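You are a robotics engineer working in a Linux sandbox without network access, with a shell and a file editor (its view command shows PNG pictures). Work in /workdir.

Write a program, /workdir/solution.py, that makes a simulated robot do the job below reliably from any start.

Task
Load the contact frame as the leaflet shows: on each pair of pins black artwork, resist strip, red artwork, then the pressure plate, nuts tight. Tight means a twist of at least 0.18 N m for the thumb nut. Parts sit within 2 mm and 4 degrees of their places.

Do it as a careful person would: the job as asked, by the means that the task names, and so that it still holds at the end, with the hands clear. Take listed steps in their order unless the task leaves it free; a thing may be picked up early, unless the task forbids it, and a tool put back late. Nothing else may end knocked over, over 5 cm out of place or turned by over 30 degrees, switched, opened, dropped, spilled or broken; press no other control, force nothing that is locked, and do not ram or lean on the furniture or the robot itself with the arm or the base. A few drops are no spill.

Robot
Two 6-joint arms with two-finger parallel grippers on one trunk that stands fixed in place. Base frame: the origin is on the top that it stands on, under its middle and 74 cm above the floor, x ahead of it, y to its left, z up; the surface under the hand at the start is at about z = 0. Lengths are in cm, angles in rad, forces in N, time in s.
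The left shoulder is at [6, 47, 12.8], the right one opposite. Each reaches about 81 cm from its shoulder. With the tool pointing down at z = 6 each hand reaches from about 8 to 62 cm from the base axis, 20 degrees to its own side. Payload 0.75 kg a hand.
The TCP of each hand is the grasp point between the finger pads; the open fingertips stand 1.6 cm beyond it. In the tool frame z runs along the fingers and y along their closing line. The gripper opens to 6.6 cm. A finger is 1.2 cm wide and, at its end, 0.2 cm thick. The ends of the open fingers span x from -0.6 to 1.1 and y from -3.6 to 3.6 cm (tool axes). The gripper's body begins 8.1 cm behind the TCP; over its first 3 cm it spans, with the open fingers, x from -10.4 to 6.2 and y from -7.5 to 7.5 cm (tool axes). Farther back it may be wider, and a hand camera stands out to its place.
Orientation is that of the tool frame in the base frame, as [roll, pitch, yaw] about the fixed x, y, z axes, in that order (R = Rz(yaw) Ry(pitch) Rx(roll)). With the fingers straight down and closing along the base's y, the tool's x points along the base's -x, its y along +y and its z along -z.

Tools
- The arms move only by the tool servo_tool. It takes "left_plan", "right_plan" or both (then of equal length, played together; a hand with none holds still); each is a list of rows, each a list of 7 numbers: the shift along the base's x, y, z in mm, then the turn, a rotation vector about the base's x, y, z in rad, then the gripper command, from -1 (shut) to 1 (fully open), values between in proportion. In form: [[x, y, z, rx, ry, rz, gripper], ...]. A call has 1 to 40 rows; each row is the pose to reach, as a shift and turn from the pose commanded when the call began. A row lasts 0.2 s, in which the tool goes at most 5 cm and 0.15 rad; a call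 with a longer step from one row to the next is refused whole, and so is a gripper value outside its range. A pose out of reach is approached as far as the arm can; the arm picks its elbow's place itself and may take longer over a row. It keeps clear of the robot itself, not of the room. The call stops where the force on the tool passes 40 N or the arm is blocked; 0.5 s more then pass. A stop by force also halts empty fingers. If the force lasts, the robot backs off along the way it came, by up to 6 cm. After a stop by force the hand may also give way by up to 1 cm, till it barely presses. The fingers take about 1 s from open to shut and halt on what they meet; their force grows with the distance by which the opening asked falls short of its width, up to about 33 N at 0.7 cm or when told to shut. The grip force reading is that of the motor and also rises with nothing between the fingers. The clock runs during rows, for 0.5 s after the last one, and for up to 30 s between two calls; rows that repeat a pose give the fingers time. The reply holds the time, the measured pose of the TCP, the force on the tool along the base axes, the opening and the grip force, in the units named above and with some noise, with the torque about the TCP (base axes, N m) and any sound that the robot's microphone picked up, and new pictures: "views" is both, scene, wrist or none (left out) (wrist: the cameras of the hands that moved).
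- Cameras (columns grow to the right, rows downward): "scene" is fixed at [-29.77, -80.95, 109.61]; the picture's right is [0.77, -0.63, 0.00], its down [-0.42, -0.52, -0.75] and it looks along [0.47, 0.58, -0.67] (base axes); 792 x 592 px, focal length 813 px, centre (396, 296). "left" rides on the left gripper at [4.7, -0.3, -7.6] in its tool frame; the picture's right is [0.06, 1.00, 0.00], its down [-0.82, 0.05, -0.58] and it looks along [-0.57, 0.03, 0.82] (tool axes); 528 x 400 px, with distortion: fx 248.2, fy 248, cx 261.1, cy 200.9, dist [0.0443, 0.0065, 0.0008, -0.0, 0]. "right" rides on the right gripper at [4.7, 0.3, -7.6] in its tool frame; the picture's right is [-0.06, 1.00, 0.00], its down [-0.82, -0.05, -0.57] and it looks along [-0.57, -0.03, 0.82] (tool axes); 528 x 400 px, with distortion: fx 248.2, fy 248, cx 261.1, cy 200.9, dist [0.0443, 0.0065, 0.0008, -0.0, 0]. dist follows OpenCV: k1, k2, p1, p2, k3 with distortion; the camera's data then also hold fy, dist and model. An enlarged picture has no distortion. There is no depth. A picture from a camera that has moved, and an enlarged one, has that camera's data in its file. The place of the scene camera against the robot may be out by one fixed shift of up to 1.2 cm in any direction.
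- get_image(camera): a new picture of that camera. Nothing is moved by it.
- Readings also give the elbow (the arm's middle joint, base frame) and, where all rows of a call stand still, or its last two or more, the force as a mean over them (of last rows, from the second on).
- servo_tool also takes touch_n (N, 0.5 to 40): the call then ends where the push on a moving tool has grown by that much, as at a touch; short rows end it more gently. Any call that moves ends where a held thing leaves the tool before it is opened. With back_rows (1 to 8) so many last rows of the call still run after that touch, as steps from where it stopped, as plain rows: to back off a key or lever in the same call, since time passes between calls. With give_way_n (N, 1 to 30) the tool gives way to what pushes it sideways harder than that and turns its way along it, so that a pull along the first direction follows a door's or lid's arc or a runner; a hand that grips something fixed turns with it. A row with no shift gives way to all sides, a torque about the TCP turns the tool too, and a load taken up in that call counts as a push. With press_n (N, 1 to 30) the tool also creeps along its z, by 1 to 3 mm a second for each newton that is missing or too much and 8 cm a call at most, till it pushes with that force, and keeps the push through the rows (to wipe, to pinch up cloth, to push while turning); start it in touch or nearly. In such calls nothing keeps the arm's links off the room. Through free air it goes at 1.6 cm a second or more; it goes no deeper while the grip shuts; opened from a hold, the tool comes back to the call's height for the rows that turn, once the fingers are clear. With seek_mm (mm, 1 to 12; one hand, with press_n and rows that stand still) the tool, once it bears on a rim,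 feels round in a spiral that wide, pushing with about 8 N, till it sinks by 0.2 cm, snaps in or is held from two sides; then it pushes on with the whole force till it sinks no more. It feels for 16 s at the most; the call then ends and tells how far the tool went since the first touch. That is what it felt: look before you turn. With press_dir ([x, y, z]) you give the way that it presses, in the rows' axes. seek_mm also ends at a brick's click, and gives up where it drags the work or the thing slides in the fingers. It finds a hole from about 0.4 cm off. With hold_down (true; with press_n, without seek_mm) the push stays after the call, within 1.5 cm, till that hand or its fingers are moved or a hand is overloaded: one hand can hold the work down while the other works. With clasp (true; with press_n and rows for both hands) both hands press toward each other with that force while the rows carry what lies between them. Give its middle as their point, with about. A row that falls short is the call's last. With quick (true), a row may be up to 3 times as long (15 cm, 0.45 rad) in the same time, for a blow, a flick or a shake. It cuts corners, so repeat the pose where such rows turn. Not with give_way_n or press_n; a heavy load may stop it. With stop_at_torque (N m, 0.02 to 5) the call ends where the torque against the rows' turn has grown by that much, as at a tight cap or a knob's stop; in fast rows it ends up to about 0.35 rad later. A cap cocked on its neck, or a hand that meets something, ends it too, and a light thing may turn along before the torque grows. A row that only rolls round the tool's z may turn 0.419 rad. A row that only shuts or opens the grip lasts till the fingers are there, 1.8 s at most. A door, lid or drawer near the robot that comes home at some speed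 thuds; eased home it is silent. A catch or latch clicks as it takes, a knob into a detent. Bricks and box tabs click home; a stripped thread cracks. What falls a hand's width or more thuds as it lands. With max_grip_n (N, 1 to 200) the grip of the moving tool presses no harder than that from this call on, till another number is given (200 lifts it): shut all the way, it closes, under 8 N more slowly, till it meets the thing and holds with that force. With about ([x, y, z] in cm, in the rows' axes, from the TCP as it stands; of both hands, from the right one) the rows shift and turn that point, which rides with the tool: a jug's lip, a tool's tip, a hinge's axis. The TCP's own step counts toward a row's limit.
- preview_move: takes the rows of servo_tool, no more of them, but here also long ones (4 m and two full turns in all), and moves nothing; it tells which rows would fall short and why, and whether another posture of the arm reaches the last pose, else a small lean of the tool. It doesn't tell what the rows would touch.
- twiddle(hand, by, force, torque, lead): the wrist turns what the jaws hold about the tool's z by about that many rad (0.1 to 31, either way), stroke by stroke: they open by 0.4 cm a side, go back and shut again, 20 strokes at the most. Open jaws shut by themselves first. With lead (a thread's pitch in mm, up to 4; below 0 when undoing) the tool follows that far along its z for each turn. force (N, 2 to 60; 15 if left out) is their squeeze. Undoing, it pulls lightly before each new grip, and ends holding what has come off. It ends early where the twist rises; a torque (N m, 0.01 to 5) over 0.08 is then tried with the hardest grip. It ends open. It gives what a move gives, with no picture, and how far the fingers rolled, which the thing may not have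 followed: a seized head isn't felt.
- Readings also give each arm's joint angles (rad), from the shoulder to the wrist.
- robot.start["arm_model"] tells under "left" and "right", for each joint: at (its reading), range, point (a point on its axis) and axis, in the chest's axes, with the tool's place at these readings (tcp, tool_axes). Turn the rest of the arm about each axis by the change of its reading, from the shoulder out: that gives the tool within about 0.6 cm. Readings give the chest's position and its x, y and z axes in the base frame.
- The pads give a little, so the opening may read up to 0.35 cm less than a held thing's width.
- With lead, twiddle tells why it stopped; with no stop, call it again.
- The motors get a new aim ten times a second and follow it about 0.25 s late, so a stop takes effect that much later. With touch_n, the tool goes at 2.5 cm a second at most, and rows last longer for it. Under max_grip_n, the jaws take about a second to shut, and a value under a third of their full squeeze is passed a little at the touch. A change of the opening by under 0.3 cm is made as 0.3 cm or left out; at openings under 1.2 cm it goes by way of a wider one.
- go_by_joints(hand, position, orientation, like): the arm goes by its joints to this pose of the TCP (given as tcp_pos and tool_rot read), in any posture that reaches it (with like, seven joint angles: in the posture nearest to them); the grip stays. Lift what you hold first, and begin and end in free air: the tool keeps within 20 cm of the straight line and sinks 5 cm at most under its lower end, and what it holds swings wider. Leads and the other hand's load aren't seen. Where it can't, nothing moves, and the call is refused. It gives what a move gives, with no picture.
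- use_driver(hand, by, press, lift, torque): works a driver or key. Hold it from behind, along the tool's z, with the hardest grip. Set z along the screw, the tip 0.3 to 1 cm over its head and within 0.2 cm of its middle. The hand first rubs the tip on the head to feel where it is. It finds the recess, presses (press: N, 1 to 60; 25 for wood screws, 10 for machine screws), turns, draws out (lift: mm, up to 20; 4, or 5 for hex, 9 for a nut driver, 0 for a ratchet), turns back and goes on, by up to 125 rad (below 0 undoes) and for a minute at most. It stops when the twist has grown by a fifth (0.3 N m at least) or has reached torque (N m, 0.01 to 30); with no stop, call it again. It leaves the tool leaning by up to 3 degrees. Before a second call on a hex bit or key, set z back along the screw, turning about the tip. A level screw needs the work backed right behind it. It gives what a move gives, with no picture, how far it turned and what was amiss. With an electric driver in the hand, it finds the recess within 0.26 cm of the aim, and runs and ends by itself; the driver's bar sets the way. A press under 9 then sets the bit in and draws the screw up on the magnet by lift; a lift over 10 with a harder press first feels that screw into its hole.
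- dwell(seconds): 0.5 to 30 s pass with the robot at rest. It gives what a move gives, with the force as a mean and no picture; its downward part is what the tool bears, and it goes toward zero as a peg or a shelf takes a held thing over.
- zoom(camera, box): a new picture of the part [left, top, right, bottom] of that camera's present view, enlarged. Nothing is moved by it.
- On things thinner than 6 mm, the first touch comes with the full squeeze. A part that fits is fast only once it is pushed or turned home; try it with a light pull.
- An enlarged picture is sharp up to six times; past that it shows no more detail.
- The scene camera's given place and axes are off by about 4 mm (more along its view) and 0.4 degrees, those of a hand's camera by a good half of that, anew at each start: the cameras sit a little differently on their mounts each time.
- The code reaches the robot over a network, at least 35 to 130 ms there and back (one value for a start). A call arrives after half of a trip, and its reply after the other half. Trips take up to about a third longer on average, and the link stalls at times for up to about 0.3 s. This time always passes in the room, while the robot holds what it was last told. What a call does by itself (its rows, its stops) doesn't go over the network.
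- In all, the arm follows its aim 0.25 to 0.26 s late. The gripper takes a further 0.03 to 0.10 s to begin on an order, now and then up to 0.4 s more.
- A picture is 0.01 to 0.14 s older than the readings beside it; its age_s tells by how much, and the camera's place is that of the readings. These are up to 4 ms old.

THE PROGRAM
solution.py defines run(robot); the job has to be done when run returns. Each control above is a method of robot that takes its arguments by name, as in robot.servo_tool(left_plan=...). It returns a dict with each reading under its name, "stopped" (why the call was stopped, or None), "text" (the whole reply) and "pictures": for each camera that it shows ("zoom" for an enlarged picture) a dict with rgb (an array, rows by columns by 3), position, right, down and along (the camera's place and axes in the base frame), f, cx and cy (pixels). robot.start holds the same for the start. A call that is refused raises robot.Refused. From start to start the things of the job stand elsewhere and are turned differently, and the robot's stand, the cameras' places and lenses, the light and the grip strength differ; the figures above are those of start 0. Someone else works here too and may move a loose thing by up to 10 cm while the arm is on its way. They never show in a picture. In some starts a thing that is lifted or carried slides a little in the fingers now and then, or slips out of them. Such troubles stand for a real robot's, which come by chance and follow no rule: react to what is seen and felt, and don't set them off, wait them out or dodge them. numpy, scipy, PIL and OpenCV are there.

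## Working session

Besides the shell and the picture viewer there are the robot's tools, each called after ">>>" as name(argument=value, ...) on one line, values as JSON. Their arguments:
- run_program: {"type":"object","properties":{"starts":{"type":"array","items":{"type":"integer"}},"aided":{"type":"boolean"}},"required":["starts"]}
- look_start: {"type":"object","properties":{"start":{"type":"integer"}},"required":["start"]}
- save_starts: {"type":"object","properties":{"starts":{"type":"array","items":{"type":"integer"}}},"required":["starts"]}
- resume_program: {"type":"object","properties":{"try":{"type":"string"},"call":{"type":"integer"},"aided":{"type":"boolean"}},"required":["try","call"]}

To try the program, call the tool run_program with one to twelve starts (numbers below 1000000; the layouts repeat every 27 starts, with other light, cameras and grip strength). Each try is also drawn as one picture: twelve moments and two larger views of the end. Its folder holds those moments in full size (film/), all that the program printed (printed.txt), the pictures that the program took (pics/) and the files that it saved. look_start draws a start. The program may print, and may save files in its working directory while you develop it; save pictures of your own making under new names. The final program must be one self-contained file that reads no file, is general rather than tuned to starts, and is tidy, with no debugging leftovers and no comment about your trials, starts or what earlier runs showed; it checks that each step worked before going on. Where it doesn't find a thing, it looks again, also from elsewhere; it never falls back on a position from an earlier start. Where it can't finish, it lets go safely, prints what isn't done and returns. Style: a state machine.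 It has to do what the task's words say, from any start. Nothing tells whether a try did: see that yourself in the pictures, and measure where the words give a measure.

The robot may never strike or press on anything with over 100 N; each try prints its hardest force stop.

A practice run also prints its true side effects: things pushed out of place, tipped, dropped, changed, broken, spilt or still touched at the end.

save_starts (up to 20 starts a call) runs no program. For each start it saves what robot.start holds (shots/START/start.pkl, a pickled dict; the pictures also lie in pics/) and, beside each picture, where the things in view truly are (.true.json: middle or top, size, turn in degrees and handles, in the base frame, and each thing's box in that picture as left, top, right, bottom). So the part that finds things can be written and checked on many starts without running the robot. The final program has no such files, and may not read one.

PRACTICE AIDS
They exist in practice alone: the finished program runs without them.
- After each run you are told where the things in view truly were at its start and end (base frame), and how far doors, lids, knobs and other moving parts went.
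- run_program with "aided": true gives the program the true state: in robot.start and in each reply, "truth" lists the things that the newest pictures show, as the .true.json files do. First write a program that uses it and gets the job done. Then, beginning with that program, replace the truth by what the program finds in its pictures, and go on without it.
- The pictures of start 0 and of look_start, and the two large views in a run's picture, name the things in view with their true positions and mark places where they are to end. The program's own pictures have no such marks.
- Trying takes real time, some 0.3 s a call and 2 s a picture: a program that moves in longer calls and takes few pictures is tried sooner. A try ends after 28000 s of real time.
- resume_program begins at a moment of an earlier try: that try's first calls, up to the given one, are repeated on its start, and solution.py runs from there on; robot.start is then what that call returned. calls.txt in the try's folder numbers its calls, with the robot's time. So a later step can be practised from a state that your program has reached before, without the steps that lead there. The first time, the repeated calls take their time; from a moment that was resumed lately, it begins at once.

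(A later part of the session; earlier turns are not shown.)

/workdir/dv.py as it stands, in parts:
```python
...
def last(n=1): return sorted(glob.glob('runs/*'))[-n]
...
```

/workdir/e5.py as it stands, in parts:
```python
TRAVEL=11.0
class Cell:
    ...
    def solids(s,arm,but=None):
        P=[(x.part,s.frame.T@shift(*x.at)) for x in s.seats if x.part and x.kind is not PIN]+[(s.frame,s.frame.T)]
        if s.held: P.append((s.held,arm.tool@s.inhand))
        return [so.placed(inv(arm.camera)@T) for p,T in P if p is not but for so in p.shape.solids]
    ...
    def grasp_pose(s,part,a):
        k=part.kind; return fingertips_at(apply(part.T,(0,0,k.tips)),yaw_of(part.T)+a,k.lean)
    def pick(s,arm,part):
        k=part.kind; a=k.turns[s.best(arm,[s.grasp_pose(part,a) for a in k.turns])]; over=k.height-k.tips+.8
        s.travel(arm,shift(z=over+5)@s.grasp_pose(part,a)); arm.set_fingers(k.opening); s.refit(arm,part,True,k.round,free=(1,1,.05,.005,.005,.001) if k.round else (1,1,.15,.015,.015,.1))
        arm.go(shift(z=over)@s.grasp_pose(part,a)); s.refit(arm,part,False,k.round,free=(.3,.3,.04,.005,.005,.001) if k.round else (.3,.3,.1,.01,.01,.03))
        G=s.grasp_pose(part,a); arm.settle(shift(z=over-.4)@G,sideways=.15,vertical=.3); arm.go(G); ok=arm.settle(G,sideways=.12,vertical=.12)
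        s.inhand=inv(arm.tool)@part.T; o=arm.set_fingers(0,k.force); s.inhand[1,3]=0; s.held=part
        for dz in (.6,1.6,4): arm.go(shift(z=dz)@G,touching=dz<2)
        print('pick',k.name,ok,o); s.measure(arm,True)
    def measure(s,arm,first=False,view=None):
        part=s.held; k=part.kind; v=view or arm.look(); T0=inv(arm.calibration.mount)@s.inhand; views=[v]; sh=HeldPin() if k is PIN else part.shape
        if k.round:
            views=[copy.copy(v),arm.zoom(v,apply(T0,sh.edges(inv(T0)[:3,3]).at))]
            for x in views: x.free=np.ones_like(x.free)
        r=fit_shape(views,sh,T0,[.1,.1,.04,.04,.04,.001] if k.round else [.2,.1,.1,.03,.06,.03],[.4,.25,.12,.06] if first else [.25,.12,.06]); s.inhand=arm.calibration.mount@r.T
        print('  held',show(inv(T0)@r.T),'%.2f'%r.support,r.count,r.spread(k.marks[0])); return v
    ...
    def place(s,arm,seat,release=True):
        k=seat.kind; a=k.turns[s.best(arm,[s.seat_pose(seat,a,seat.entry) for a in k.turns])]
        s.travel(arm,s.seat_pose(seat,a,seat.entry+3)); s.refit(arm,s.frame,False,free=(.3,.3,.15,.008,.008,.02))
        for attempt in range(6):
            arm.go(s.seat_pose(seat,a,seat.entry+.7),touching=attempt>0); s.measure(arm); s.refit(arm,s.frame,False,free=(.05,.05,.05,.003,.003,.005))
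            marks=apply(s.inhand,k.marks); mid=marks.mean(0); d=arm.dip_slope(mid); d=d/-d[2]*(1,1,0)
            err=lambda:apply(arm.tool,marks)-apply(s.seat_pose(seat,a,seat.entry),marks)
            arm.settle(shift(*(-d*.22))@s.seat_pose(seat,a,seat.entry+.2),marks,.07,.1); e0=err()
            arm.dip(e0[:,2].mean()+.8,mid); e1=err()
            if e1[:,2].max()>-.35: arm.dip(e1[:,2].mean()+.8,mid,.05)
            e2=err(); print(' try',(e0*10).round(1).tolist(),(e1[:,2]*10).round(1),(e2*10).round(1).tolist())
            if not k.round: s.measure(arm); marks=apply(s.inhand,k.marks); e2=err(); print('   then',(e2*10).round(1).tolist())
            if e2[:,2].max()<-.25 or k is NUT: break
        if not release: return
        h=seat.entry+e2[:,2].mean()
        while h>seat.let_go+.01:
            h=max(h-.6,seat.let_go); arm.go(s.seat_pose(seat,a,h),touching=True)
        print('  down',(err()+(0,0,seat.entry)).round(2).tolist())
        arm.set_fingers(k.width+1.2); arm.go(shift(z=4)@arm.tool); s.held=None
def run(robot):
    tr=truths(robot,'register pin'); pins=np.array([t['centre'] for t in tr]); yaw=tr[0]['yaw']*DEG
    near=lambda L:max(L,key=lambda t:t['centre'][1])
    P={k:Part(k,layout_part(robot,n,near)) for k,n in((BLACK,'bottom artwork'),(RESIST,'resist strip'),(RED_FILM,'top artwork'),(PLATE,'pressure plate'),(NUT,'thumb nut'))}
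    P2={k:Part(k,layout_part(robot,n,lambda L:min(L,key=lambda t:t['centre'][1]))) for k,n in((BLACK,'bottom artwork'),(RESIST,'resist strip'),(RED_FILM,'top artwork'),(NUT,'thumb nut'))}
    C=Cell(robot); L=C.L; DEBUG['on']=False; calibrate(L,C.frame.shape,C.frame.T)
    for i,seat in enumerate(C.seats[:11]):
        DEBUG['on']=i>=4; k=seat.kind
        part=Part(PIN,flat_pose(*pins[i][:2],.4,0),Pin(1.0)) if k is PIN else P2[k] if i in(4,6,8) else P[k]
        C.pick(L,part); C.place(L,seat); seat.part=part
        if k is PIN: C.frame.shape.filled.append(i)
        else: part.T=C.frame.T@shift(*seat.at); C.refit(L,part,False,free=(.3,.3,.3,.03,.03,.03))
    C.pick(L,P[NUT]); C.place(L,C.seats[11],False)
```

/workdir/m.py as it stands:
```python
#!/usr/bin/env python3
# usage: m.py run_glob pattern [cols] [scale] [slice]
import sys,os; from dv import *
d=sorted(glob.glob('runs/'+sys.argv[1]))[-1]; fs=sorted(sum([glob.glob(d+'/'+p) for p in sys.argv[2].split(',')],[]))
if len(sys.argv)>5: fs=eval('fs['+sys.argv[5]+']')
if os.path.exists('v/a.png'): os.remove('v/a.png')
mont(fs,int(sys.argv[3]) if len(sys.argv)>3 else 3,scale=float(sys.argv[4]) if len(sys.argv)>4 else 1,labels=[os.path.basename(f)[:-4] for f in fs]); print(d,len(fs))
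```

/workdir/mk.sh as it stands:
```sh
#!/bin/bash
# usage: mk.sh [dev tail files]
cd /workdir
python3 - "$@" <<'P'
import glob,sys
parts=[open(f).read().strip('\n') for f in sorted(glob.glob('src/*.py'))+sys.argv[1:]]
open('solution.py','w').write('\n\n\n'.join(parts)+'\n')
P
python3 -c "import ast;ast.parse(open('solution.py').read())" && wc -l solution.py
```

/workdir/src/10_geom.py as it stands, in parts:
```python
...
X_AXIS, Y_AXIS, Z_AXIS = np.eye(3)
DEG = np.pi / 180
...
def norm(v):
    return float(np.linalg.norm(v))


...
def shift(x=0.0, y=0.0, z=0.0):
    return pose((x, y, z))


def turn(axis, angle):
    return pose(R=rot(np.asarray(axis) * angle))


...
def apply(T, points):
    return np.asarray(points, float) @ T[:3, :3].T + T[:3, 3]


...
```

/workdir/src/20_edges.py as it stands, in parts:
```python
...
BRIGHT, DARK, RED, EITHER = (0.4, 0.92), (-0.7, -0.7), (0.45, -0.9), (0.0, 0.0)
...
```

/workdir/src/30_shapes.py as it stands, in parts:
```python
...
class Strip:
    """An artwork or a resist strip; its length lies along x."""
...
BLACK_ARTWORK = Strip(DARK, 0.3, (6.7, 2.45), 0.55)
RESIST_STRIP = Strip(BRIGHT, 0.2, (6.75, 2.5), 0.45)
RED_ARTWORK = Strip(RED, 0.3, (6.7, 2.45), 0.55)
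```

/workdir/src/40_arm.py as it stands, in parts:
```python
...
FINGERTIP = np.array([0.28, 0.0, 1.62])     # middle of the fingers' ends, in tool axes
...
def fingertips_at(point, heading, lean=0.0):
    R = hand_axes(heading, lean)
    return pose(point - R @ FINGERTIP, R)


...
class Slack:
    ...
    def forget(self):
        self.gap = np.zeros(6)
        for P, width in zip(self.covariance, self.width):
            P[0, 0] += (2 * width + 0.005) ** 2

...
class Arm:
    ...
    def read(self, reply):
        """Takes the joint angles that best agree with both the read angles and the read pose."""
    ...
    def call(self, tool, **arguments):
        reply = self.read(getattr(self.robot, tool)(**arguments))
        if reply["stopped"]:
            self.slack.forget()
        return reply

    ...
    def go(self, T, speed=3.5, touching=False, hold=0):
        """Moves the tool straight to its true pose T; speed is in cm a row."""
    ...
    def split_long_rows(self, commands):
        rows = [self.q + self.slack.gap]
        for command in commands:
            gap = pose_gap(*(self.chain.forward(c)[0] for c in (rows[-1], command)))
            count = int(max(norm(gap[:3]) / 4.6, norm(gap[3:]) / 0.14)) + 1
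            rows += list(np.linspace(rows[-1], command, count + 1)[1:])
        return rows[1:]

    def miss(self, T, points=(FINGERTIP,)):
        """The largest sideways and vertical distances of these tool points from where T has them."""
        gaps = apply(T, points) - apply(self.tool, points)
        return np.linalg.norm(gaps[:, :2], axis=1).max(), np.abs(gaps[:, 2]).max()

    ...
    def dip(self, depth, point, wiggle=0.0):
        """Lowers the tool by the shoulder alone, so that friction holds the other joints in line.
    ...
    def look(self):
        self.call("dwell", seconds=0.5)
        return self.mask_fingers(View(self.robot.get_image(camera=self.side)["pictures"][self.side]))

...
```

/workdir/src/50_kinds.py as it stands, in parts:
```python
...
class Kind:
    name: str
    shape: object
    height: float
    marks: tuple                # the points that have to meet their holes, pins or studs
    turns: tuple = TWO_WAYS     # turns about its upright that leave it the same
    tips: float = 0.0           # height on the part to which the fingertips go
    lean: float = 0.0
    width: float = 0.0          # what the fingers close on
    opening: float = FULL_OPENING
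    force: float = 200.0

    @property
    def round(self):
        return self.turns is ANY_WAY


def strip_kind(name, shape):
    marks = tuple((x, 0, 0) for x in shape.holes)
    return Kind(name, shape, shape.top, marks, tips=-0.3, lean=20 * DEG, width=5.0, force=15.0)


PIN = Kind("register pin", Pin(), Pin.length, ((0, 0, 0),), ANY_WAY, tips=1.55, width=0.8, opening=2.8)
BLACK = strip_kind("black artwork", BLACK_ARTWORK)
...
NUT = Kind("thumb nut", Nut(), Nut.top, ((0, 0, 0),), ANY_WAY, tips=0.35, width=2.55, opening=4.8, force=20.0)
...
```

>>> run_program(starts=[18], aided=true)

```text
start 18: the program crashed; ended at 361 s after 390 calls; force stops 0; side effects: frame top is still touched; picture: runs/016_start18/film.png
truly, at the start (base frame, cm): register pin middle [15.9, 38.4, 2.1], turned 98.0 degrees; register pin middle [16.5, 34.4, 2.1], turned 98.0 degrees; register pin middle [17.0, 30.5, 2.1], turned 98.0 degrees; register pin middle [17.6, 26.5, 2.1], turned 98.0 degrees; bottom artwork middle [32.5, 45.4, 1.6], turned -11.0 degrees; resist strip middle [48.2, 42.4, 1.5], turned -11.0 degrees; top artwork middle [40.3, 43.9, 1.6], turned -11.0 degrees; bottom artwork middle [34.4, -3.1, 1.6], turned -3.0 degrees; resist strip middle [26.5, -2.6, 1.5], turned -3.0 degrees; top artwork middle [42.4, -3.5, 1.6], turned -3.0 degrees; pressure plate middle [45.9, 19.4, 1.7], turned -86.0 degrees; thumb nut middle [10.2, 11.0, 0.8], turned -78.0 degrees; thumb nut middle [16.2, 8.3, 0.8], turned -15.0 degrees; leaflet middle [59.9, -51.0, 13.3], turned -90.0 degrees; spacer sleeve middle [42.5, -33.0, 1.6], turned 90.0 degrees; spacer sleeve middle [36.5, -33.0, 1.6], turned 90.0 degrees
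truly, at the end (base frame, cm): register pin middle [25.4, 14.0, 2.9], turned 79.0 degrees; register pin middle [36.6, 14.0, 2.9], turned 101.0 degrees; register pin middle [25.4, 24.0, 2.9], turned 114.0 degrees; register pin middle [36.6, 24.0, 2.9], turned 115.0 degrees; resist strip middle [31.0, 24.0, 2.8], turned -90.0 degrees; top artwork middle [40.3, 43.9, 1.6], turned -11.0 degrees; bottom artwork middle [31.0, 14.0, 2.6], turned -90.0 degrees; resist strip middle [31.1, 13.9, 2.8], turned -90.0 degrees; top artwork middle [42.6, -3.5, 5.6], turned -3.0 degrees; pressure plate middle [45.9, 19.4, 1.7], turned -86.0 degrees; thumb nut middle [10.2, 11.0, 0.8], turned -78.0 degrees; thumb nut middle [16.2, 8.3, 0.8], turned -15.0 degrees; artwork rest middle [34.4, -3.1, 0.7], turned -93.0 degrees; star nut middle [42.5, -22.0, 1.5], turned -90.0 degrees; star nut middle [36.5, -22.0, 1.5], turned -90.0 degrees; thick washer middle [30.5, -22.0, 1.8], turned 90.0 degrees
d [-0.14 -0.   -0.16] [ 4.77 -0.65  0.13] 0.77 160 [0.02 0.01 0.04]
   then [[-1.6, 0.6, -8.7], [-1.6, 1.1, -8.4]]
  down [[-0.07, -0.06, 0.61], [-0.07, -0.1, 0.6]]
  see resist strip [-0.08 -0.08 -0.11] [-0.51 -0.63 -0.67] 0.95 100
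  see resist strip [-0.09 -0.06  0.06] [-0.1  -0.2   0.27] 0.99 232
  see resist strip [ 0.03  0.01 -0.  ] [-0.13 -0.    0.05] 0.99 191
pick resist strip True 4.91
  held [0.04 0.01 0.13] [-0.06 -0.05 -0.  ] 0.95 143 [0.03 0.01 0.03]
  see contact frame [-0.03 -0.05 -0.08] [ 0.21 -0.11 -0.74] 0.86 54
  held [ 0.01 -0.   -0.1 ] [-0.04 -0.92 -0.19] 0.78 145 [0.03 0.01 0.03]
  see contact frame [-0.02 -0.01  0.03] [ 0.03 -0.05  0.22] 0.84 31
 try [[-0.4, 0.2, 1.4], [-0.4, 0.3, 1.1]] [-3.8 -5.8] [[-1.8, 1.0, -3.8], [-1.8, 1.2, -5.8]]
  held [-0.04  0.    0.02] [ 0.08  1.55 -0.01] 0.66 145 [0.04 0.01 0.03]
   then [[-2.1, 1.0, -2.2], [-2.2, 1.2, -7.1]]
  held [0.02 0.   0.  ] [-0.24  0.24  0.01] 0.79 144 [0.03 0.01 0.03]
  see contact frame [ 0.05 -0.02 -0.03] [-0.04  0.09 -0.26] 0.88 31
 try [[0.8, -0.5, 2.4], [0.8, -0.6, 2.5]] [-6.4 -9. ] [[-1.0, 1.0, -6.4], [-1.1, 0.9, -9.0]]
  held [-0.03  0.    0.01] [-0.01 -0.15 -0.02] 0.64 144 [0.04 0.01 0.04]
   then [[-1.3, 1.0, -6.5], [-1.4, 0.9, -8.8]]
  down [[0.05, 0.01, 0.94], [0.05, -0.04, 0.96]]
  see resist strip [-0.01  0.04 -0.07] [-0.71 -0.62 -0.16] 0.93 88
  see red artwork [-0.06  0.03 -0.09] [-0.38 -0.01 -0.07] 0.89 230
  see red artwork [ 0.05 -0.01 -0.02] [ 0.02 -0.31 -0.06] 0.90 183
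pick red artwork True 4.93
  held [ 0.02  0.   -0.02] [-0.7  -0.55  0.01] 0.86 153 [0.02 0.01 0.04]
Traceback (most recent call last):
  File "solution.py", line 1020, in run
    C.pick(L,part); C.place(L,seat); seat.part=part
                    ~~~~~~~^^^^^^^^
  File "solution.py", line 994, in place
    s.travel(arm,s.seat_pose(seat,a,seat.entry+3)); s.refit(arm,s.frame,False,free=(.3,.3,.15,.008,.008,.02))
    ~~~~~~~~^^^^^^^^^^^^^^^^^^^^^^^^^^^^^^^^^^^^^^
  File "solution.py", line 960, in travel
    if low(arm.tool)<TRAVEL-1.5: arm.go(up(arm.tool))
                                 ~~~~~~^^^^^^^^^^^^^^
  File "solution.py", line 740, in go
    raise Trouble(f"the {self.side} hand cannot reach {T[:3, 3].round(1)}")
<run_path>.Trouble: the left hand cannot reach [42.6 -2.9 12.4]
```

```bash
cd /workdir && grep -v "see reg\|  held.*\[0.01 0.01" runs/016_start18/printed.txt | head -62 | cut -c1-130; python3 m.py '016*' 'd*.jpg' 5 0.72 '0:30:2'
```

```text
offsets [ 0.25 -0.6   0.31 -0.71 -1.72 -0.8 ]
pick register pin False 0.67
  see contact frame [-0.03 -0.    0.04] [ 0.11 -0.   -0.05] 0.99 187
  see contact frame [0.02 0.03 0.01] [-0.   -0.01  0.03] 0.98 127
 try [[0.3, 0.1, 1.7]] [-6.5] [[-0.6, 1.2, -6.5]]
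  down [[-0.07, 0.09, 0.07]]
pick register pin True 0.67
  see contact frame [ 0.02 -0.06 -0.03] [0.02 0.04 0.04] 0.91 181
  see contact frame [-0.02  0.01  0.01] [-0.   -0.01  0.01] 0.83 152
 try [[0.4, 0.2, 1.2]] [-2.1] [[0.7, 0.2, -7.0]]
  down [[0.08, 0.01, 0.31]]
pick register pin True 0.65
  see contact frame [ 0.03  0.03 -0.01] [-0.18 -0.18 -0.07] 0.95 202
  see contact frame [ 0.01  0.   -0.01] [ 0.03 -0.05  0.01] 0.93 195
 try [[0.4, -0.5, 1.9]] [-5.5] [[0.1, 0.6, -5.5]]
  down [[0.03, 0.02, 0.12]]
pick register pin True 0.65
  see contact frame [ 0.   -0.04 -0.02] [-0.17  0.08  0.03] 0.95 202
  see contact frame [-0.   -0.02  0.02] [ 0.02 -0.05  0.01] 0.96 142
 try [[0.8, -0.9, 1.5]] [-0.2] [[0.0, 0.4, -8.3]]
  down [[0.01, -0.02, 0.07]]
  see black artwork [ 0.04  0.01 -0.11] [-0.47  0.11 -0.04] 0.91 230
  see black artwork [ 0.03 -0.01 -0.05] [-0.21 -0.57 -0.07] 0.95 188
pick black artwork True 4.92
  held [ 0.05  0.   -0.05] [ 0.15 -0.19  0.07] 0.89 150 [0.03 0.01 0.04]
  see contact frame [-0.06  0.04  0.02] [ 0.17 -0.1  -0.14] 0.90 195
  held [-0.06  0.01  0.06] [-1.36  0.19 -0.11] 0.94 149 [0.02 0.01 0.03]
  see contact frame [ 0.02 -0.   -0.03] [-0.05  0.01  0.02] 0.91 122
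 try [[-0.1, -0.1, 2.8], [-0.1, -0.2, 2.7]] [-6.5 -8.3] [[-0.9, 1.0, -6.5], [-0.9, 1.2, -8.3]]
  held [ 0. -0. -0.] [ 0.9  -0.17 -0.01] 0.95 148 [0.02 0.01 0.03]
   then [[-0.9, 0.9, -7.1], [-1.0, 1.1, -8.8]]
  down [[-0.0, 0.07, 0.69], [-0.0, 0.06, 0.71]]
  see black artwork [-0.02  0.07 -0.19] [-3.37  0.2   0.05] 0.96 171
  see black artwork [-0.01 -0.04 -0.08] [-0.45  0.45  0.26] 0.81 230
  see black artwork [ 0.    0.01 -0.04] [ 0.09 -1.12  0.12] 0.90 186
pick black artwork True 4.93
  held [0.14 0.   0.15] [-0.05 -0.09  0.14] 0.90 151 [0.02 0.01 0.04]
  see contact frame [ 0.04 -0.    0.03] [-0.07  0.21  0.15] 0.90 64
  held [-0.01  0.01  0.01] [-0.73  0.15 -0.06] 0.89 151 [0.02 0.01 0.03]
  see contact frame [0.02 0.01 0.  ] [0.03 0.05 0.08] 0.88 17
 try [[0.3, 0.1, 1.7], [0.3, 0.0, 2.0]] [-7.1 -9. ] [[-1.4, 1.5, -7.1], [-1.4, 1.4, -9.0]]
  held [-0. -0.  0.] [ 0.32 -0.1  -0.02] 0.95 151 [0.02 0.01 0.03]
   then [[-1.5, 1.6, -7.2], [-1.5, 1.4, -9.1]]
  down [[-0.01, -0.03, 0.57], [-0.01, -0.03, 0.6]]
  see black artwork [ 0.1  -0.02 -0.31] [-0.04  0.   -0.12] 0.96 142
  see resist strip [-0.03  0.11  0.01] [-0.04 -0.15 -0.16] 0.99 232
  see resist strip [ 0.03 -0.01 -0.  ] [-0.01 -0.01  0.03] 0.99 185
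pick resist strip True 4.91
  held [-0.03  0.01  0.19] [0.11 0.31 0.04] 0.73 143 [0.03 0.01 0.04]
  see contact frame [ 0.02  0.05 -0.  ] [0.35 0.18 0.5 ] 0.85 104
  held [ 0.1   0.04 -0.64] [-8.38 -3.36 -0.76] 0.59 161 [0.03 0.01 0.04]
  see contact frame [ 0.02 -0.01 -0.03] [-0.01  0.03  0.17] 0.80 45
 try [[0.5, -0.8, 1.5], [0.5, -0.5, 1.8]] [-6.4 -7.4] [[-0.2, 0.8, -6.4], [-0.2, 1.1, -7.4]]
  held [-0.14 -0.   -0.16] [ 4.77 -0.65  0.13] 0.77 160 [0.02 0.01 0.04]
   then [[-1.6, 0.6, -8.7], [-1.6, 1.1, -8.4]]
  down [[-0.07, -0.06, 0.61], [-0.07, -0.1, 0.6]]
  see resist strip [-0.08 -0.08 -0.11] [-0.51 -0.63 -0.67] 0.95 100
  see resist strip [-0.09 -0.06  0.06] [-0.1  -0.2   0.27] 0.99 232
  see resist strip [ 0.03  0.01 -0.  ] [-0.13 -0.    0.05] 0.99 191
pick resist strip True 4.91
  held [0.04 0.01 0.13] [-0.06 -0.05 -0.  ] 0.95 143 [0.03 0.01 0.03]
  see contact frame [-0.03 -0.05 -0.08] [ 0.21 -0.11 -0.74] 0.86 54
runs/016_start18 15
```

View /workdir/v/a.png

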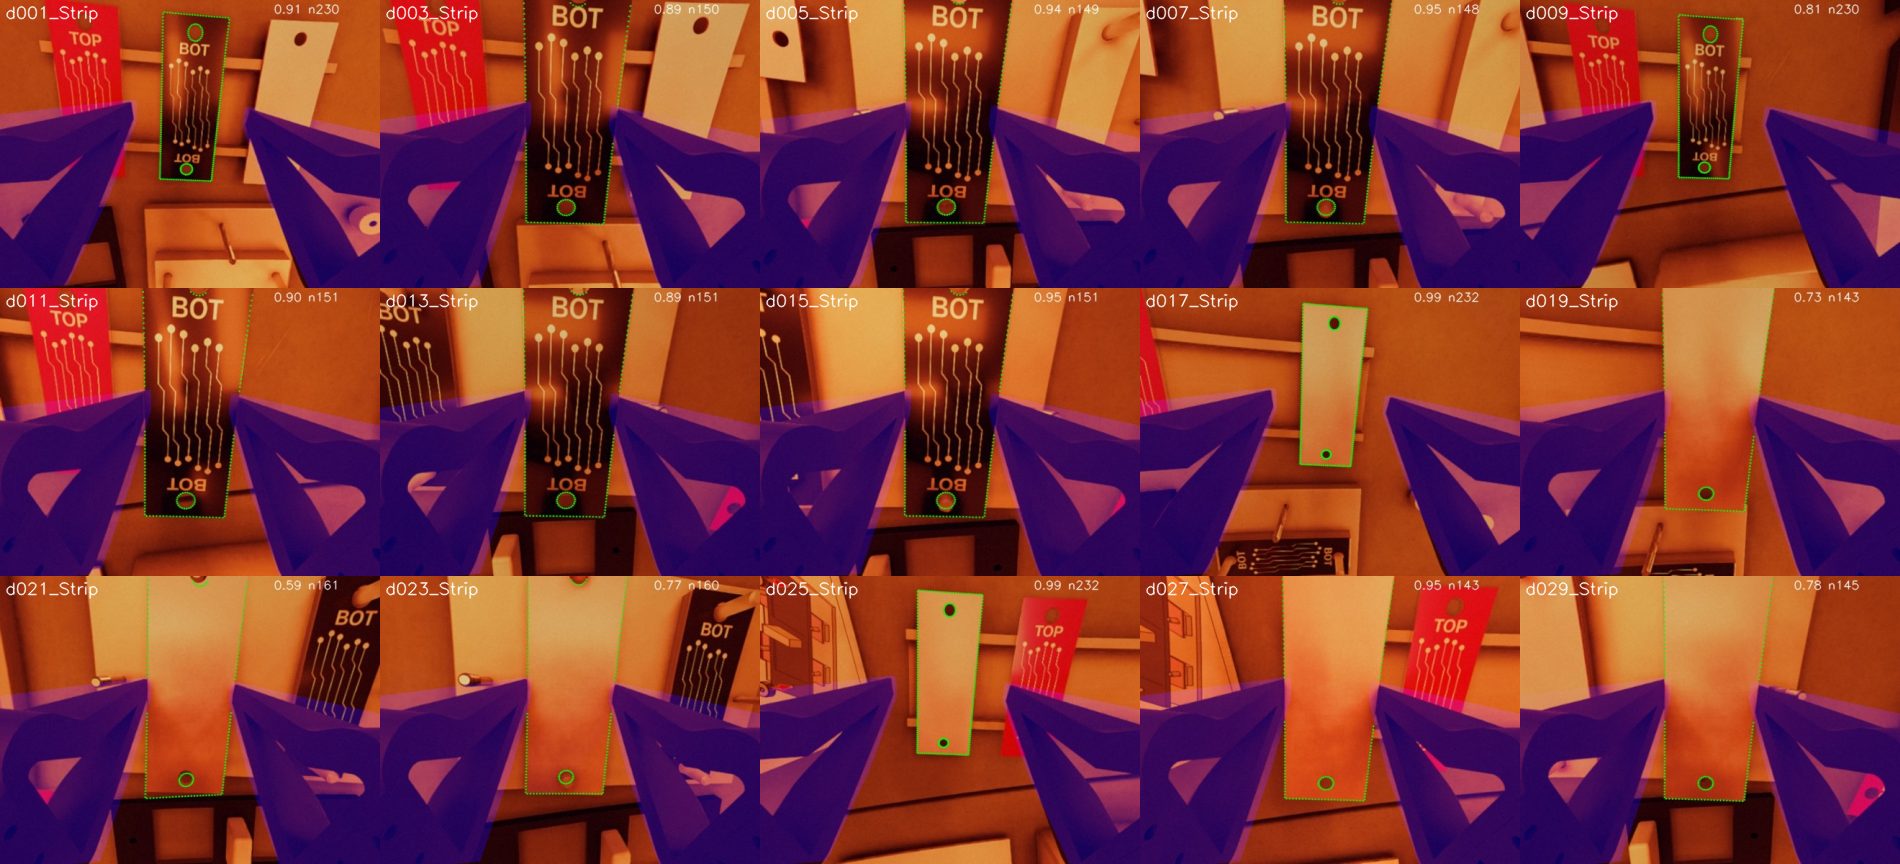

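```bash
cd /workdir && python3 - <<'E'
s=open('src/50_kinds.py').read()
s=s.replace("    lean: float = 0.0\n","    back: float = 0.0           # how far off its middle, so that the camera sees both its ends\n    lean: float = 0.0\n").replace("tips=-0.3, lean","tips=-0.3, back=1.7, lean")
open('src/50_kinds.py','w').write(s)
s=open('src/30_shapes.py').read()
s=s.replace("RESIST_STRIP = Strip(BRIGHT,","RESIST_STRIP = Strip(EITHER,")
open('src/30_shapes.py','w').write(s)
s=open('e5.py').read()
s=s.replace("TRAVEL=11.0","TRAVEL=9.0")
s=s.replace("apply(part.T,(0,0,k.tips))","apply(part.T@turn(Z_AXIS,a),(-k.back,0,k.tips))")
s=s.replace("seat.entry+3)); s.refit","seat.entry+6)); s.refit").replace("arm.dip(e0[:,2].mean()+.8,mid)","arm.dip(e0[:,2].mean()+(.8 if k.round else .55),mid)")
s=s.replace("DEBUG['on']=i>=4","DEBUG['on']=i>=6").replace("P2[k] if i in(4,6,8)","P2[k] if i in(4,6,8)")
s=s.replace("    C.pick(L,P[NUT]); C.place(L,C.seats[11],False)\n","""    C.pick(L,P[NUT]); C.place(L,C.seats[11],False)
    for i in range(5):
        r=L.call('twiddle',hand='left',by=[6,25,31,31,31][i],force=15,torque=.25,lead=1.0); print('TW',r['stopped'],r['t'],apply(L.tool,FINGERTIP),[l for l in r['text'].split('\\n') if not l.startswith(('left_','right_','chest','t:'))]); L.look()
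""")
open('e5.py','w').write(s)
E
./mk.sh devlib.py e5.py
```

```text
1026 solution.py
```

>>> run_program(starts=[18], aided=true)

```text
start 18: the program crashed; ended at 334 s after 356 calls; force stops 0; side effects: none; picture: runs/017_start18/film.png
truly, at the start (base frame, cm): register pin middle [15.9, 38.4, 2.1], turned 98.0 degrees; register pin middle [16.5, 34.4, 2.1], turned 98.0 degrees; register pin middle [17.0, 30.5, 2.1], turned 98.0 degrees; register pin middle [17.6, 26.5, 2.1], turned 98.0 degrees; bottom artwork middle [32.5, 45.4, 1.6], turned -11.0 degrees; resist strip middle [48.2, 42.4, 1.5], turned -11.0 degrees; top artwork middle [40.3, 43.9, 1.6], turned -11.0 degrees; bottom artwork middle [34.4, -3.1, 1.6], turned -3.0 degrees; resist strip middle [26.5, -2.6, 1.5], turned -3.0 degrees; top artwork middle [42.4, -3.5, 1.6], turned -3.0 degrees; pressure plate middle [45.9, 19.4, 1.7], turned -86.0 degrees; thumb nut middle [10.2, 11.0, 0.8], turned -78.0 degrees; thumb nut middle [16.2, 8.3, 0.8], turned -15.0 degrees; leaflet middle [59.9, -51.0, 13.3], turned -90.0 degrees; spacer sleeve middle [42.5, -33.0, 1.6], turned 90.0 degrees; spacer sleeve middle [36.5, -33.0, 1.6], turned 90.0 degrees
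truly, at the end (base frame, cm): register pin middle [15.9, 38.5, 2.1], turned 98.0 degrees; register pin middle [36.6, 14.0, 2.9], turned 101.0 degrees; register pin middle [25.4, 24.0, 2.9], turned 118.0 degrees; register pin middle [36.6, 24.0, 2.9], turned 124.0 degrees; bottom artwork middle [31.0, 24.0, 2.6], turned -90.0 degrees; resist strip middle [31.0, 24.0, 2.8], turned -90.0 degrees; top artwork middle [40.3, 43.9, 1.6], turned -11.0 degrees; bottom artwork middle [31.0, 13.9, 2.6], turned -89.0 degrees; resist strip middle [31.1, 14.0, 2.8], turned -90.0 degrees; top artwork middle [42.4, -3.5, 1.6], turned -3.0 degrees; pressure plate middle [45.9, 19.4, 1.7], turned -86.0 degrees; thumb nut middle [10.2, 11.0, 0.8], turned -78.0 degrees; thumb nut middle [16.2, 8.3, 0.8], turned -15.0 degrees; contact frame base middle [31.0, 19.0, 2.7], turned -90.0 degrees; register pin holder middle [16.7, 32.5, 0.7], turned -82.0 degrees; leaflet middle [59.9, -51.0, 13.3], turned -90.0 degrees
ee black artwork [ 0.02 -0.02 -0.27] [-1.42 -0.36 -0.17] 0.98 142
  see resist strip [0.   0.1  0.01] [-0.05 -0.25 -0.14] 0.99 232
  see resist strip [-0.01 -0.   -0.02] [-0.06  0.02  0.01] 0.99 232
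pick resist strip True 4.91
  held [ 0.06 -0.   -0.  ] [-0.27  0.16 -0.24] 0.89 207 [0.01 0.01 0.03]
  see contact frame [-0.08  0.03 -0.01] [-0.02 -0.06  0.01] 0.82 116
  held [-0.   -0.02  0.  ] [ 0.06 -0.17  0.11] 0.89 207 [0.01 0.01 0.03]
  see contact frame [ 0.05  0.02 -0.  ] [ 0.05 -0.01  0.04] 0.91 70
 try [[0.6, 0.1, 2.4], [0.6, 0.1, 2.8]] [-3.3 -3.8] [[-1.3, 1.0, -7.9], [-1.3, 1.2, -9.0]]
  held [-0.05  0.02 -0.05] [ 0.22 -0.78 -0.19] 0.85 208 [0.01 0.01 0.03]
   then [[-1.7, 1.6, -9.4], [-1.7, 1.2, -8.9]]
  down [[0.0, 0.01, 0.81], [0.0, 0.05, 0.8]]
  see resist strip [-0.03  0.02 -0.12] [ 0.32 -1.6  -0.12] 0.89 106
  see resist strip [-0.07 -0.05  0.03] [-0.01 -0.22  0.27] 0.99 232
  see resist strip [-0.   -0.01  0.02] [-0.11 -0.16 -0.01] 0.99 232
pick resist strip True 4.93
  held [-0.02  0.    0.18] [-0.27 -0.18 -0.49] 0.96 194 [0.01 0.01 0.03]
  see contact frame [ 0.03 -0.02 -0.02] [-0.22  0.16 -0.06] 0.54 112
  held [-0.05 -0.01 -0.04] [ 0.28 -0.77 -0.07] 0.91 195 [0.01 0.01 0.03]
  see contact frame [ 0.03 -0.    0.04] [ 0.09 -0.03  0.03] 0.76 37
 try [[0.6, -0.5, 1.5], [0.6, -0.0, 1.3]] [-2.5 -4.1] [[-1.2, 1.1, -6.6], [-1.2, 1.8, -9.8]]
  held [-0.23  0.    0.07] [ 0.87 -5.68  0.01] 0.59 198 [0.02 0.01 0.03]
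   then [[-3.3, 1.2, -11.4], [-3.6, 1.7, -3.5]]
  down [[-0.2, 0.07, 0.75], [-0.2, 0.08, 0.74]]
  see resist strip [ 0.26 -0.06 -0.06] [-0.05  0.12 -0.22] 0.89 57
Traceback (most recent call last):
  File "solution.py", line 1021, in run
    C.pick(L,part); C.place(L,seat); seat.part=part
    ~~~~~~^^^^^^^^
  File "solution.py", line 977, in pick
    s.travel(arm,shift(z=over+5)@s.grasp_pose(part,a)); arm.set_fingers(k.opening); s.refit(arm,part,True,k.round,free=(1,1,.05,.005,.005,.001) if k.round else (1,1,.15,.015,.015,.1))
    ~~~~~~~~^^^^^^^^^^^^^^^^^^^^^^^^^^^^^^^^^^^^^^^^^^
  File "solution.py", line 963, in travel
    arm.go(T)
    ~~~~~~^^^
  File "solution.py", line 740, in go
    raise Trouble(f"the {self.side} hand cannot reach {T[:3, 3].round(1)}")
<run_path>.Trouble: the left hand cannot reach [42.4 -4.4  8.9]
```

```bash
cd /workdir && head -13 runs/017_start18/printed.txt | cut -c1-130; python3 m.py '017*' 'pics/*zoom.png' 4 0.6 '0:4'
```

```text
offsets [ 0.25 -0.61  0.27 -0.69 -1.67 -0.78]
  see register pin [0.05 0.06 0.03] [ 0.11  0.02 -0.  ] 0.89 136
  see register pin [-0.02 -0.01  0.04] [0.07 0.09 0.  ] 0.87 136
pick register pin False 0.0
  held [ 0.48  0.08 -0.01] [ -0.06 -14.17   0.01] 0.37 186 [0.01 0.02 0.04]
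  see contact frame [-0.03  0.02  0.03] [-0.14 -0.05 -0.06] 0.96 284
  held [-0.03 -0.16  0.  ] [-2.3  0.5 -0. ] 0.21 188 [0.01 0.01 0.04]
  see contact frame [ 0.02 -0.02 -0.01] [0.03 0.04 0.01] 0.98 141
 try [[0.4, -0.0, 1.1]] [-6.7] [[-0.7, 1.7, -6.7]]
  down [[-0.08, -0.19, 0.28]]
  see register pin [0.01 0.07 0.03] [ 0.07  0.04 -0.  ] 0.85 136
  see register pin [0.01 0.01 0.05] [0.09 0.05 0.  ] 0.87 136
pick register pin True 0.67
runs/017_start18 4
```

View /workdir/v/a.png

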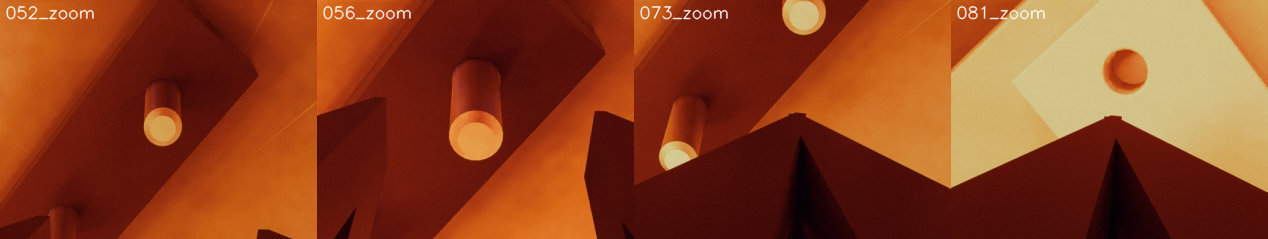

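```bash
cd /workdir && cat >> devlib.py <<'E'
def extra(r): return [l for l in r['text'].split('\n') if l and not l.startswith(('left_','right_','chest','t:','left joints allow','right joints allow','truth'))]
E
cat > e6.py <<'E'
def run(robot):
    L=Arm(robot,'left'); last=[None]; call=L.call
    def c(*a,**k): last[0]=call(*a,**k); return last[0]
    L.call=c
    for b in (-8,-40):
      for r,h,lean in ((13,0,0),(12,0,0),(11,0,0),(13,90,0),(13,0,15),(11,0,15),(13,180,-15)):
        p=np.r_[6+r*np.cos(b*DEG),47+r*np.sin(b*DEG),2.5 if b>-20 else 5.5]; T=fingertips_at(p,(b+min(h,150))*DEG,lean*DEG)
        try:
            L.go(shift(z=7)@T); L.go(shift(z=2)@T); m=[]
            for i in range(3): L.go(T); m.append(L.miss(T))
            print(b,r,h,lean,np.array(m).round(1).tolist(),L.q,str(extra(last[0]))[:200]); L.go(shift(z=7)@T)
        except Trouble as e: print(b,r,h,lean,e)
E
./mk.sh devlib.py e6.py
```

```text
962 solution.py
```

>>> run_program(starts=[26], aided=true)

```text
start 26: the program crashed; ended at 40 s after 32 calls; force stops 0; side effects: none; picture: runs/018_start26/film.png
truly, at the start (base frame, cm): register pin middle [15.6, 36.2, 2.1], turned 81.0 degrees; register pin middle [14.9, 32.3, 2.1], turned 81.0 degrees; register pin middle [14.3, 28.3, 2.1], turned 81.0 degrees; register pin middle [13.6, 24.4, 2.1], turned 81.0 degrees; bottom artwork middle [32.2, 41.2, 1.6], turned 1.0 degrees; resist strip middle [48.2, 41.3, 1.5], turned 1.0 degrees; top artwork middle [40.2, 41.2, 1.6], turned 1.0 degrees; bottom artwork middle [38.2, -7.1, 1.6], turned 13.0 degrees; resist strip middle [30.4, -8.9, 1.5], turned 13.0 degrees; top artwork middle [46.0, -5.4, 1.6], turned 13.0 degrees; pressure plate middle [47.4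, 19.8, 1.7], turned -96.0 degrees; thumb nut middle [22.6, 2.5, 0.8], turned 56.0 degrees; thumb nut middle [12.1, 15.0, 0.8], turned 116.0 degrees; leaflet middle [59.9, -51.0, 13.3], turned -90.0 degrees; spacer sleeve middle [42.5, -33.0, 1.6], turned 90.0 degrees; spacer sleeve middle [36.5, -33.0, 1.6], turned 90.0 degrees
truly, at the end (base frame, cm): register pin middle [15.6, 36.2, 2.1], turned 81.0 degrees; register pin middle [14.9, 32.3, 2.1], turned 81.0 degrees; register pin middle [14.3, 28.3, 2.1], turned 81.0 degrees; register pin middle [13.6, 24.4, 2.1], turned 81.0 degrees; bottom artwork middle [32.2, 41.2, 1.6], turned 1.0 degrees; resist strip middle [48.2, 41.3, 1.5], turned 1.0 degrees; top artwork middle [40.2, 41.2, 1.6], turned 1.0 degrees; bottom artwork middle [38.2, -7.1, 1.6], turned 13.0 degrees; resist strip middle [30.4, -8.9, 1.5], turned 13.0 degrees; top artwork middle [46.0, -5.4, 1.6], turned 13.0 degrees; pressure plate middle [47.4, 19.8, 1.7], turned -96.0 degrees; thumb nut middle [22.6, 2.5, 0.8], turned 56.0 degrees; thumb nut middle [12.1, 15.0, 0.8], turned 116.0 degrees; register pin holder middle [14.6, 30.3, 0.7], turned -99.0 degrees; leaflet middle [59.9, -51.0, 13.3], turned -90.0 degrees; artwork rest middle [40.2, 41.2, 0.7], turned -89.0 degrees
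-8 13 0 0 [[0.1, 0.4], [0.1, 0.3], [0.0, 0.2]] [ 0.14 -0.57  2.75  0.    0.98 -0.  ] []
-8 12 0 0 [[0.1, 4.8], [0.2, 4.8], [0.4, 4.8]] [ 0.13 -0.74  2.66  0.    1.25 -0.01] ["left hand out of reach, approached as far as the arm can: row 1 (row 1: the arm would meet the robot's body; short by 1.5 cm and 0.017 rad)"]
-8 11 0 0 [[0.2, 6.2], [0.8, 6.5], [1.8, 6.3]] [ 0.15 -0.76  2.62  0.    1.42  0.01] ["left hand out of reach, approached as far as the arm can: row 4 (row 4: the arm would meet the robot's body; short by 1.2 cm and 0.017 rad)"]
-8 13 90 0 [[1.2, 6.5], [2.0, 6.4], [2.9, 7.7]] [-0.21 -0.78  2.59  0.18  1.47  1.23] ["left hand out of reach, approached as far as the arm can: row 3 (row 3: the arm would meet the robot's body; short by 1.9 cm and 0.052 rad)"]
-8 13 0 15 [[2.0, 6.3], [2.1, 6.5], [0.4, 4.3]] [ 0.27 -0.55  2.59 -0.09  1.26  0.13] []
Traceback (most recent call last):
  File "solution.py", line 959, in run
    L.go(shift(z=7)@T); L.go(shift(z=2)@T); m=[]
                        ~~~~^^^^^^^^^^^^^^
  File "solution.py", line 747, in go
    reply = self.play(self.split_long_rows(commands) + commands[-1:] * hold)
  File "solution.py", line 717, in play
    return self.call("servo_tool", **{self.side + "_plan": np.array(rows).tolist()}, **options)
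           ~~~~~~~~~^^^^^^^^^^^^^^^^^^^^^^^^^^^^^^^^^^^^^^^^^^^^^^^^^^^^^^^^^^^^^^^^^^^^^^^^^^^
  File "solution.py", line 953, in c
    def c(*a,**k): last[0]=call(*a,**k); return last[0]
                           ~~~~^^^^^^^^
  File "solution.py", line 706, in call
    reply = self.read(getattr(self.robot, tool)(**arguments))
                      ~~~~~~~~~~~~~~~~~~~~~~~~~^^^^^^^^^^^^^
Refused: row 1 steps farther than a row can; nothing moved
```

```bash
cd /workdir && python3 m.py '017*' 'd*.jpg' 4 0.9 '[-8:]' 2>/dev/null || python3 m.py '017*' 'd*.jpg' 4 0.9 '-8:'
```

```text
runs/017_start18 8
```

View /workdir/v/a.png

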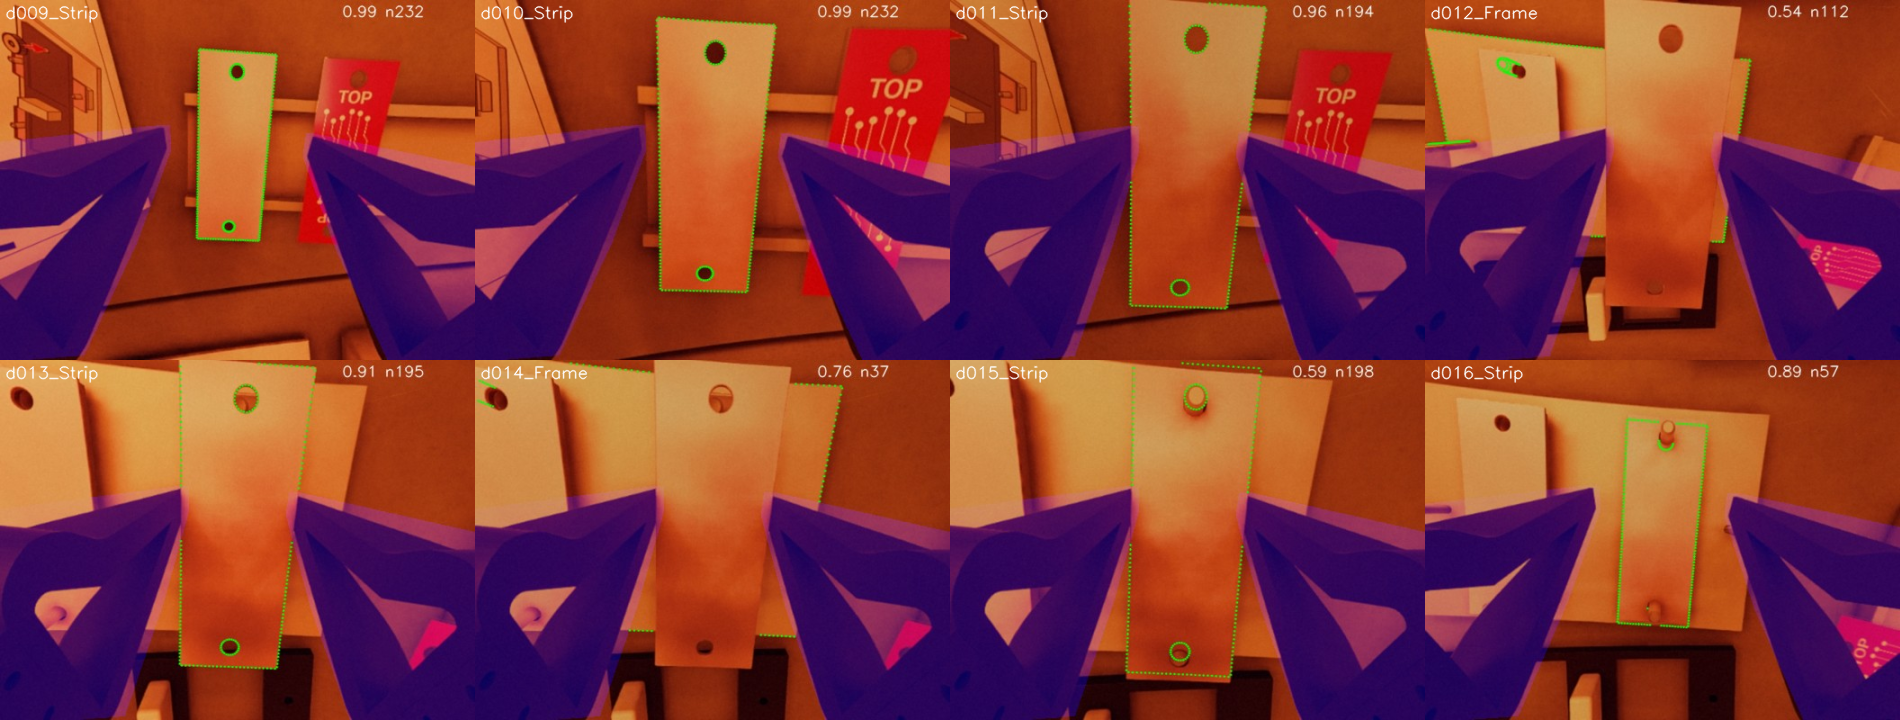

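```bash
cd /workdir && python3 - <<'E'
s=open('src/50_kinds.py').read()
s=s.replace("back=1.7","back=2.0").replace("tips=1.55, width","tips=1.6, lean=12 * DEG, width")
open('src/50_kinds.py','w').write(s)
s=open('src/40_arm.py').read()
s=s.replace('''        if reply["stopped"]:
            self.slack.forget()
''','''        if "out of reach" in reply["text"]:
            reply["stopped"] = reply["stopped"] or "it could not get there"
        if reply["stopped"]:
            self.slack.forget()
''').replace("/ 4.6, norm(gap[3:]) / 0.14","/ 4.4, norm(gap[3:]) / 0.135")
open('src/40_arm.py','w').write(s)
s=open('e5.py').read()
s=s.replace("[.25,.12,.06]); s.inhand","[.25,.12,.06],[] if k.round else s.solids(arm,part)); s.inhand")
s=s.replace("        DEBUG['on']=i>=6; k=seat.kind\n","        DEBUG['on']=i>=10; k=seat.kind\n        if i in(8,9): continue\n        if i==10: seat.at=(0,0,2.9); seat.entry=2.5\n")
open('e5.py','w').write(s)
E
./mk.sh devlib.py e5.py
```

```text
1031 solution.py
```

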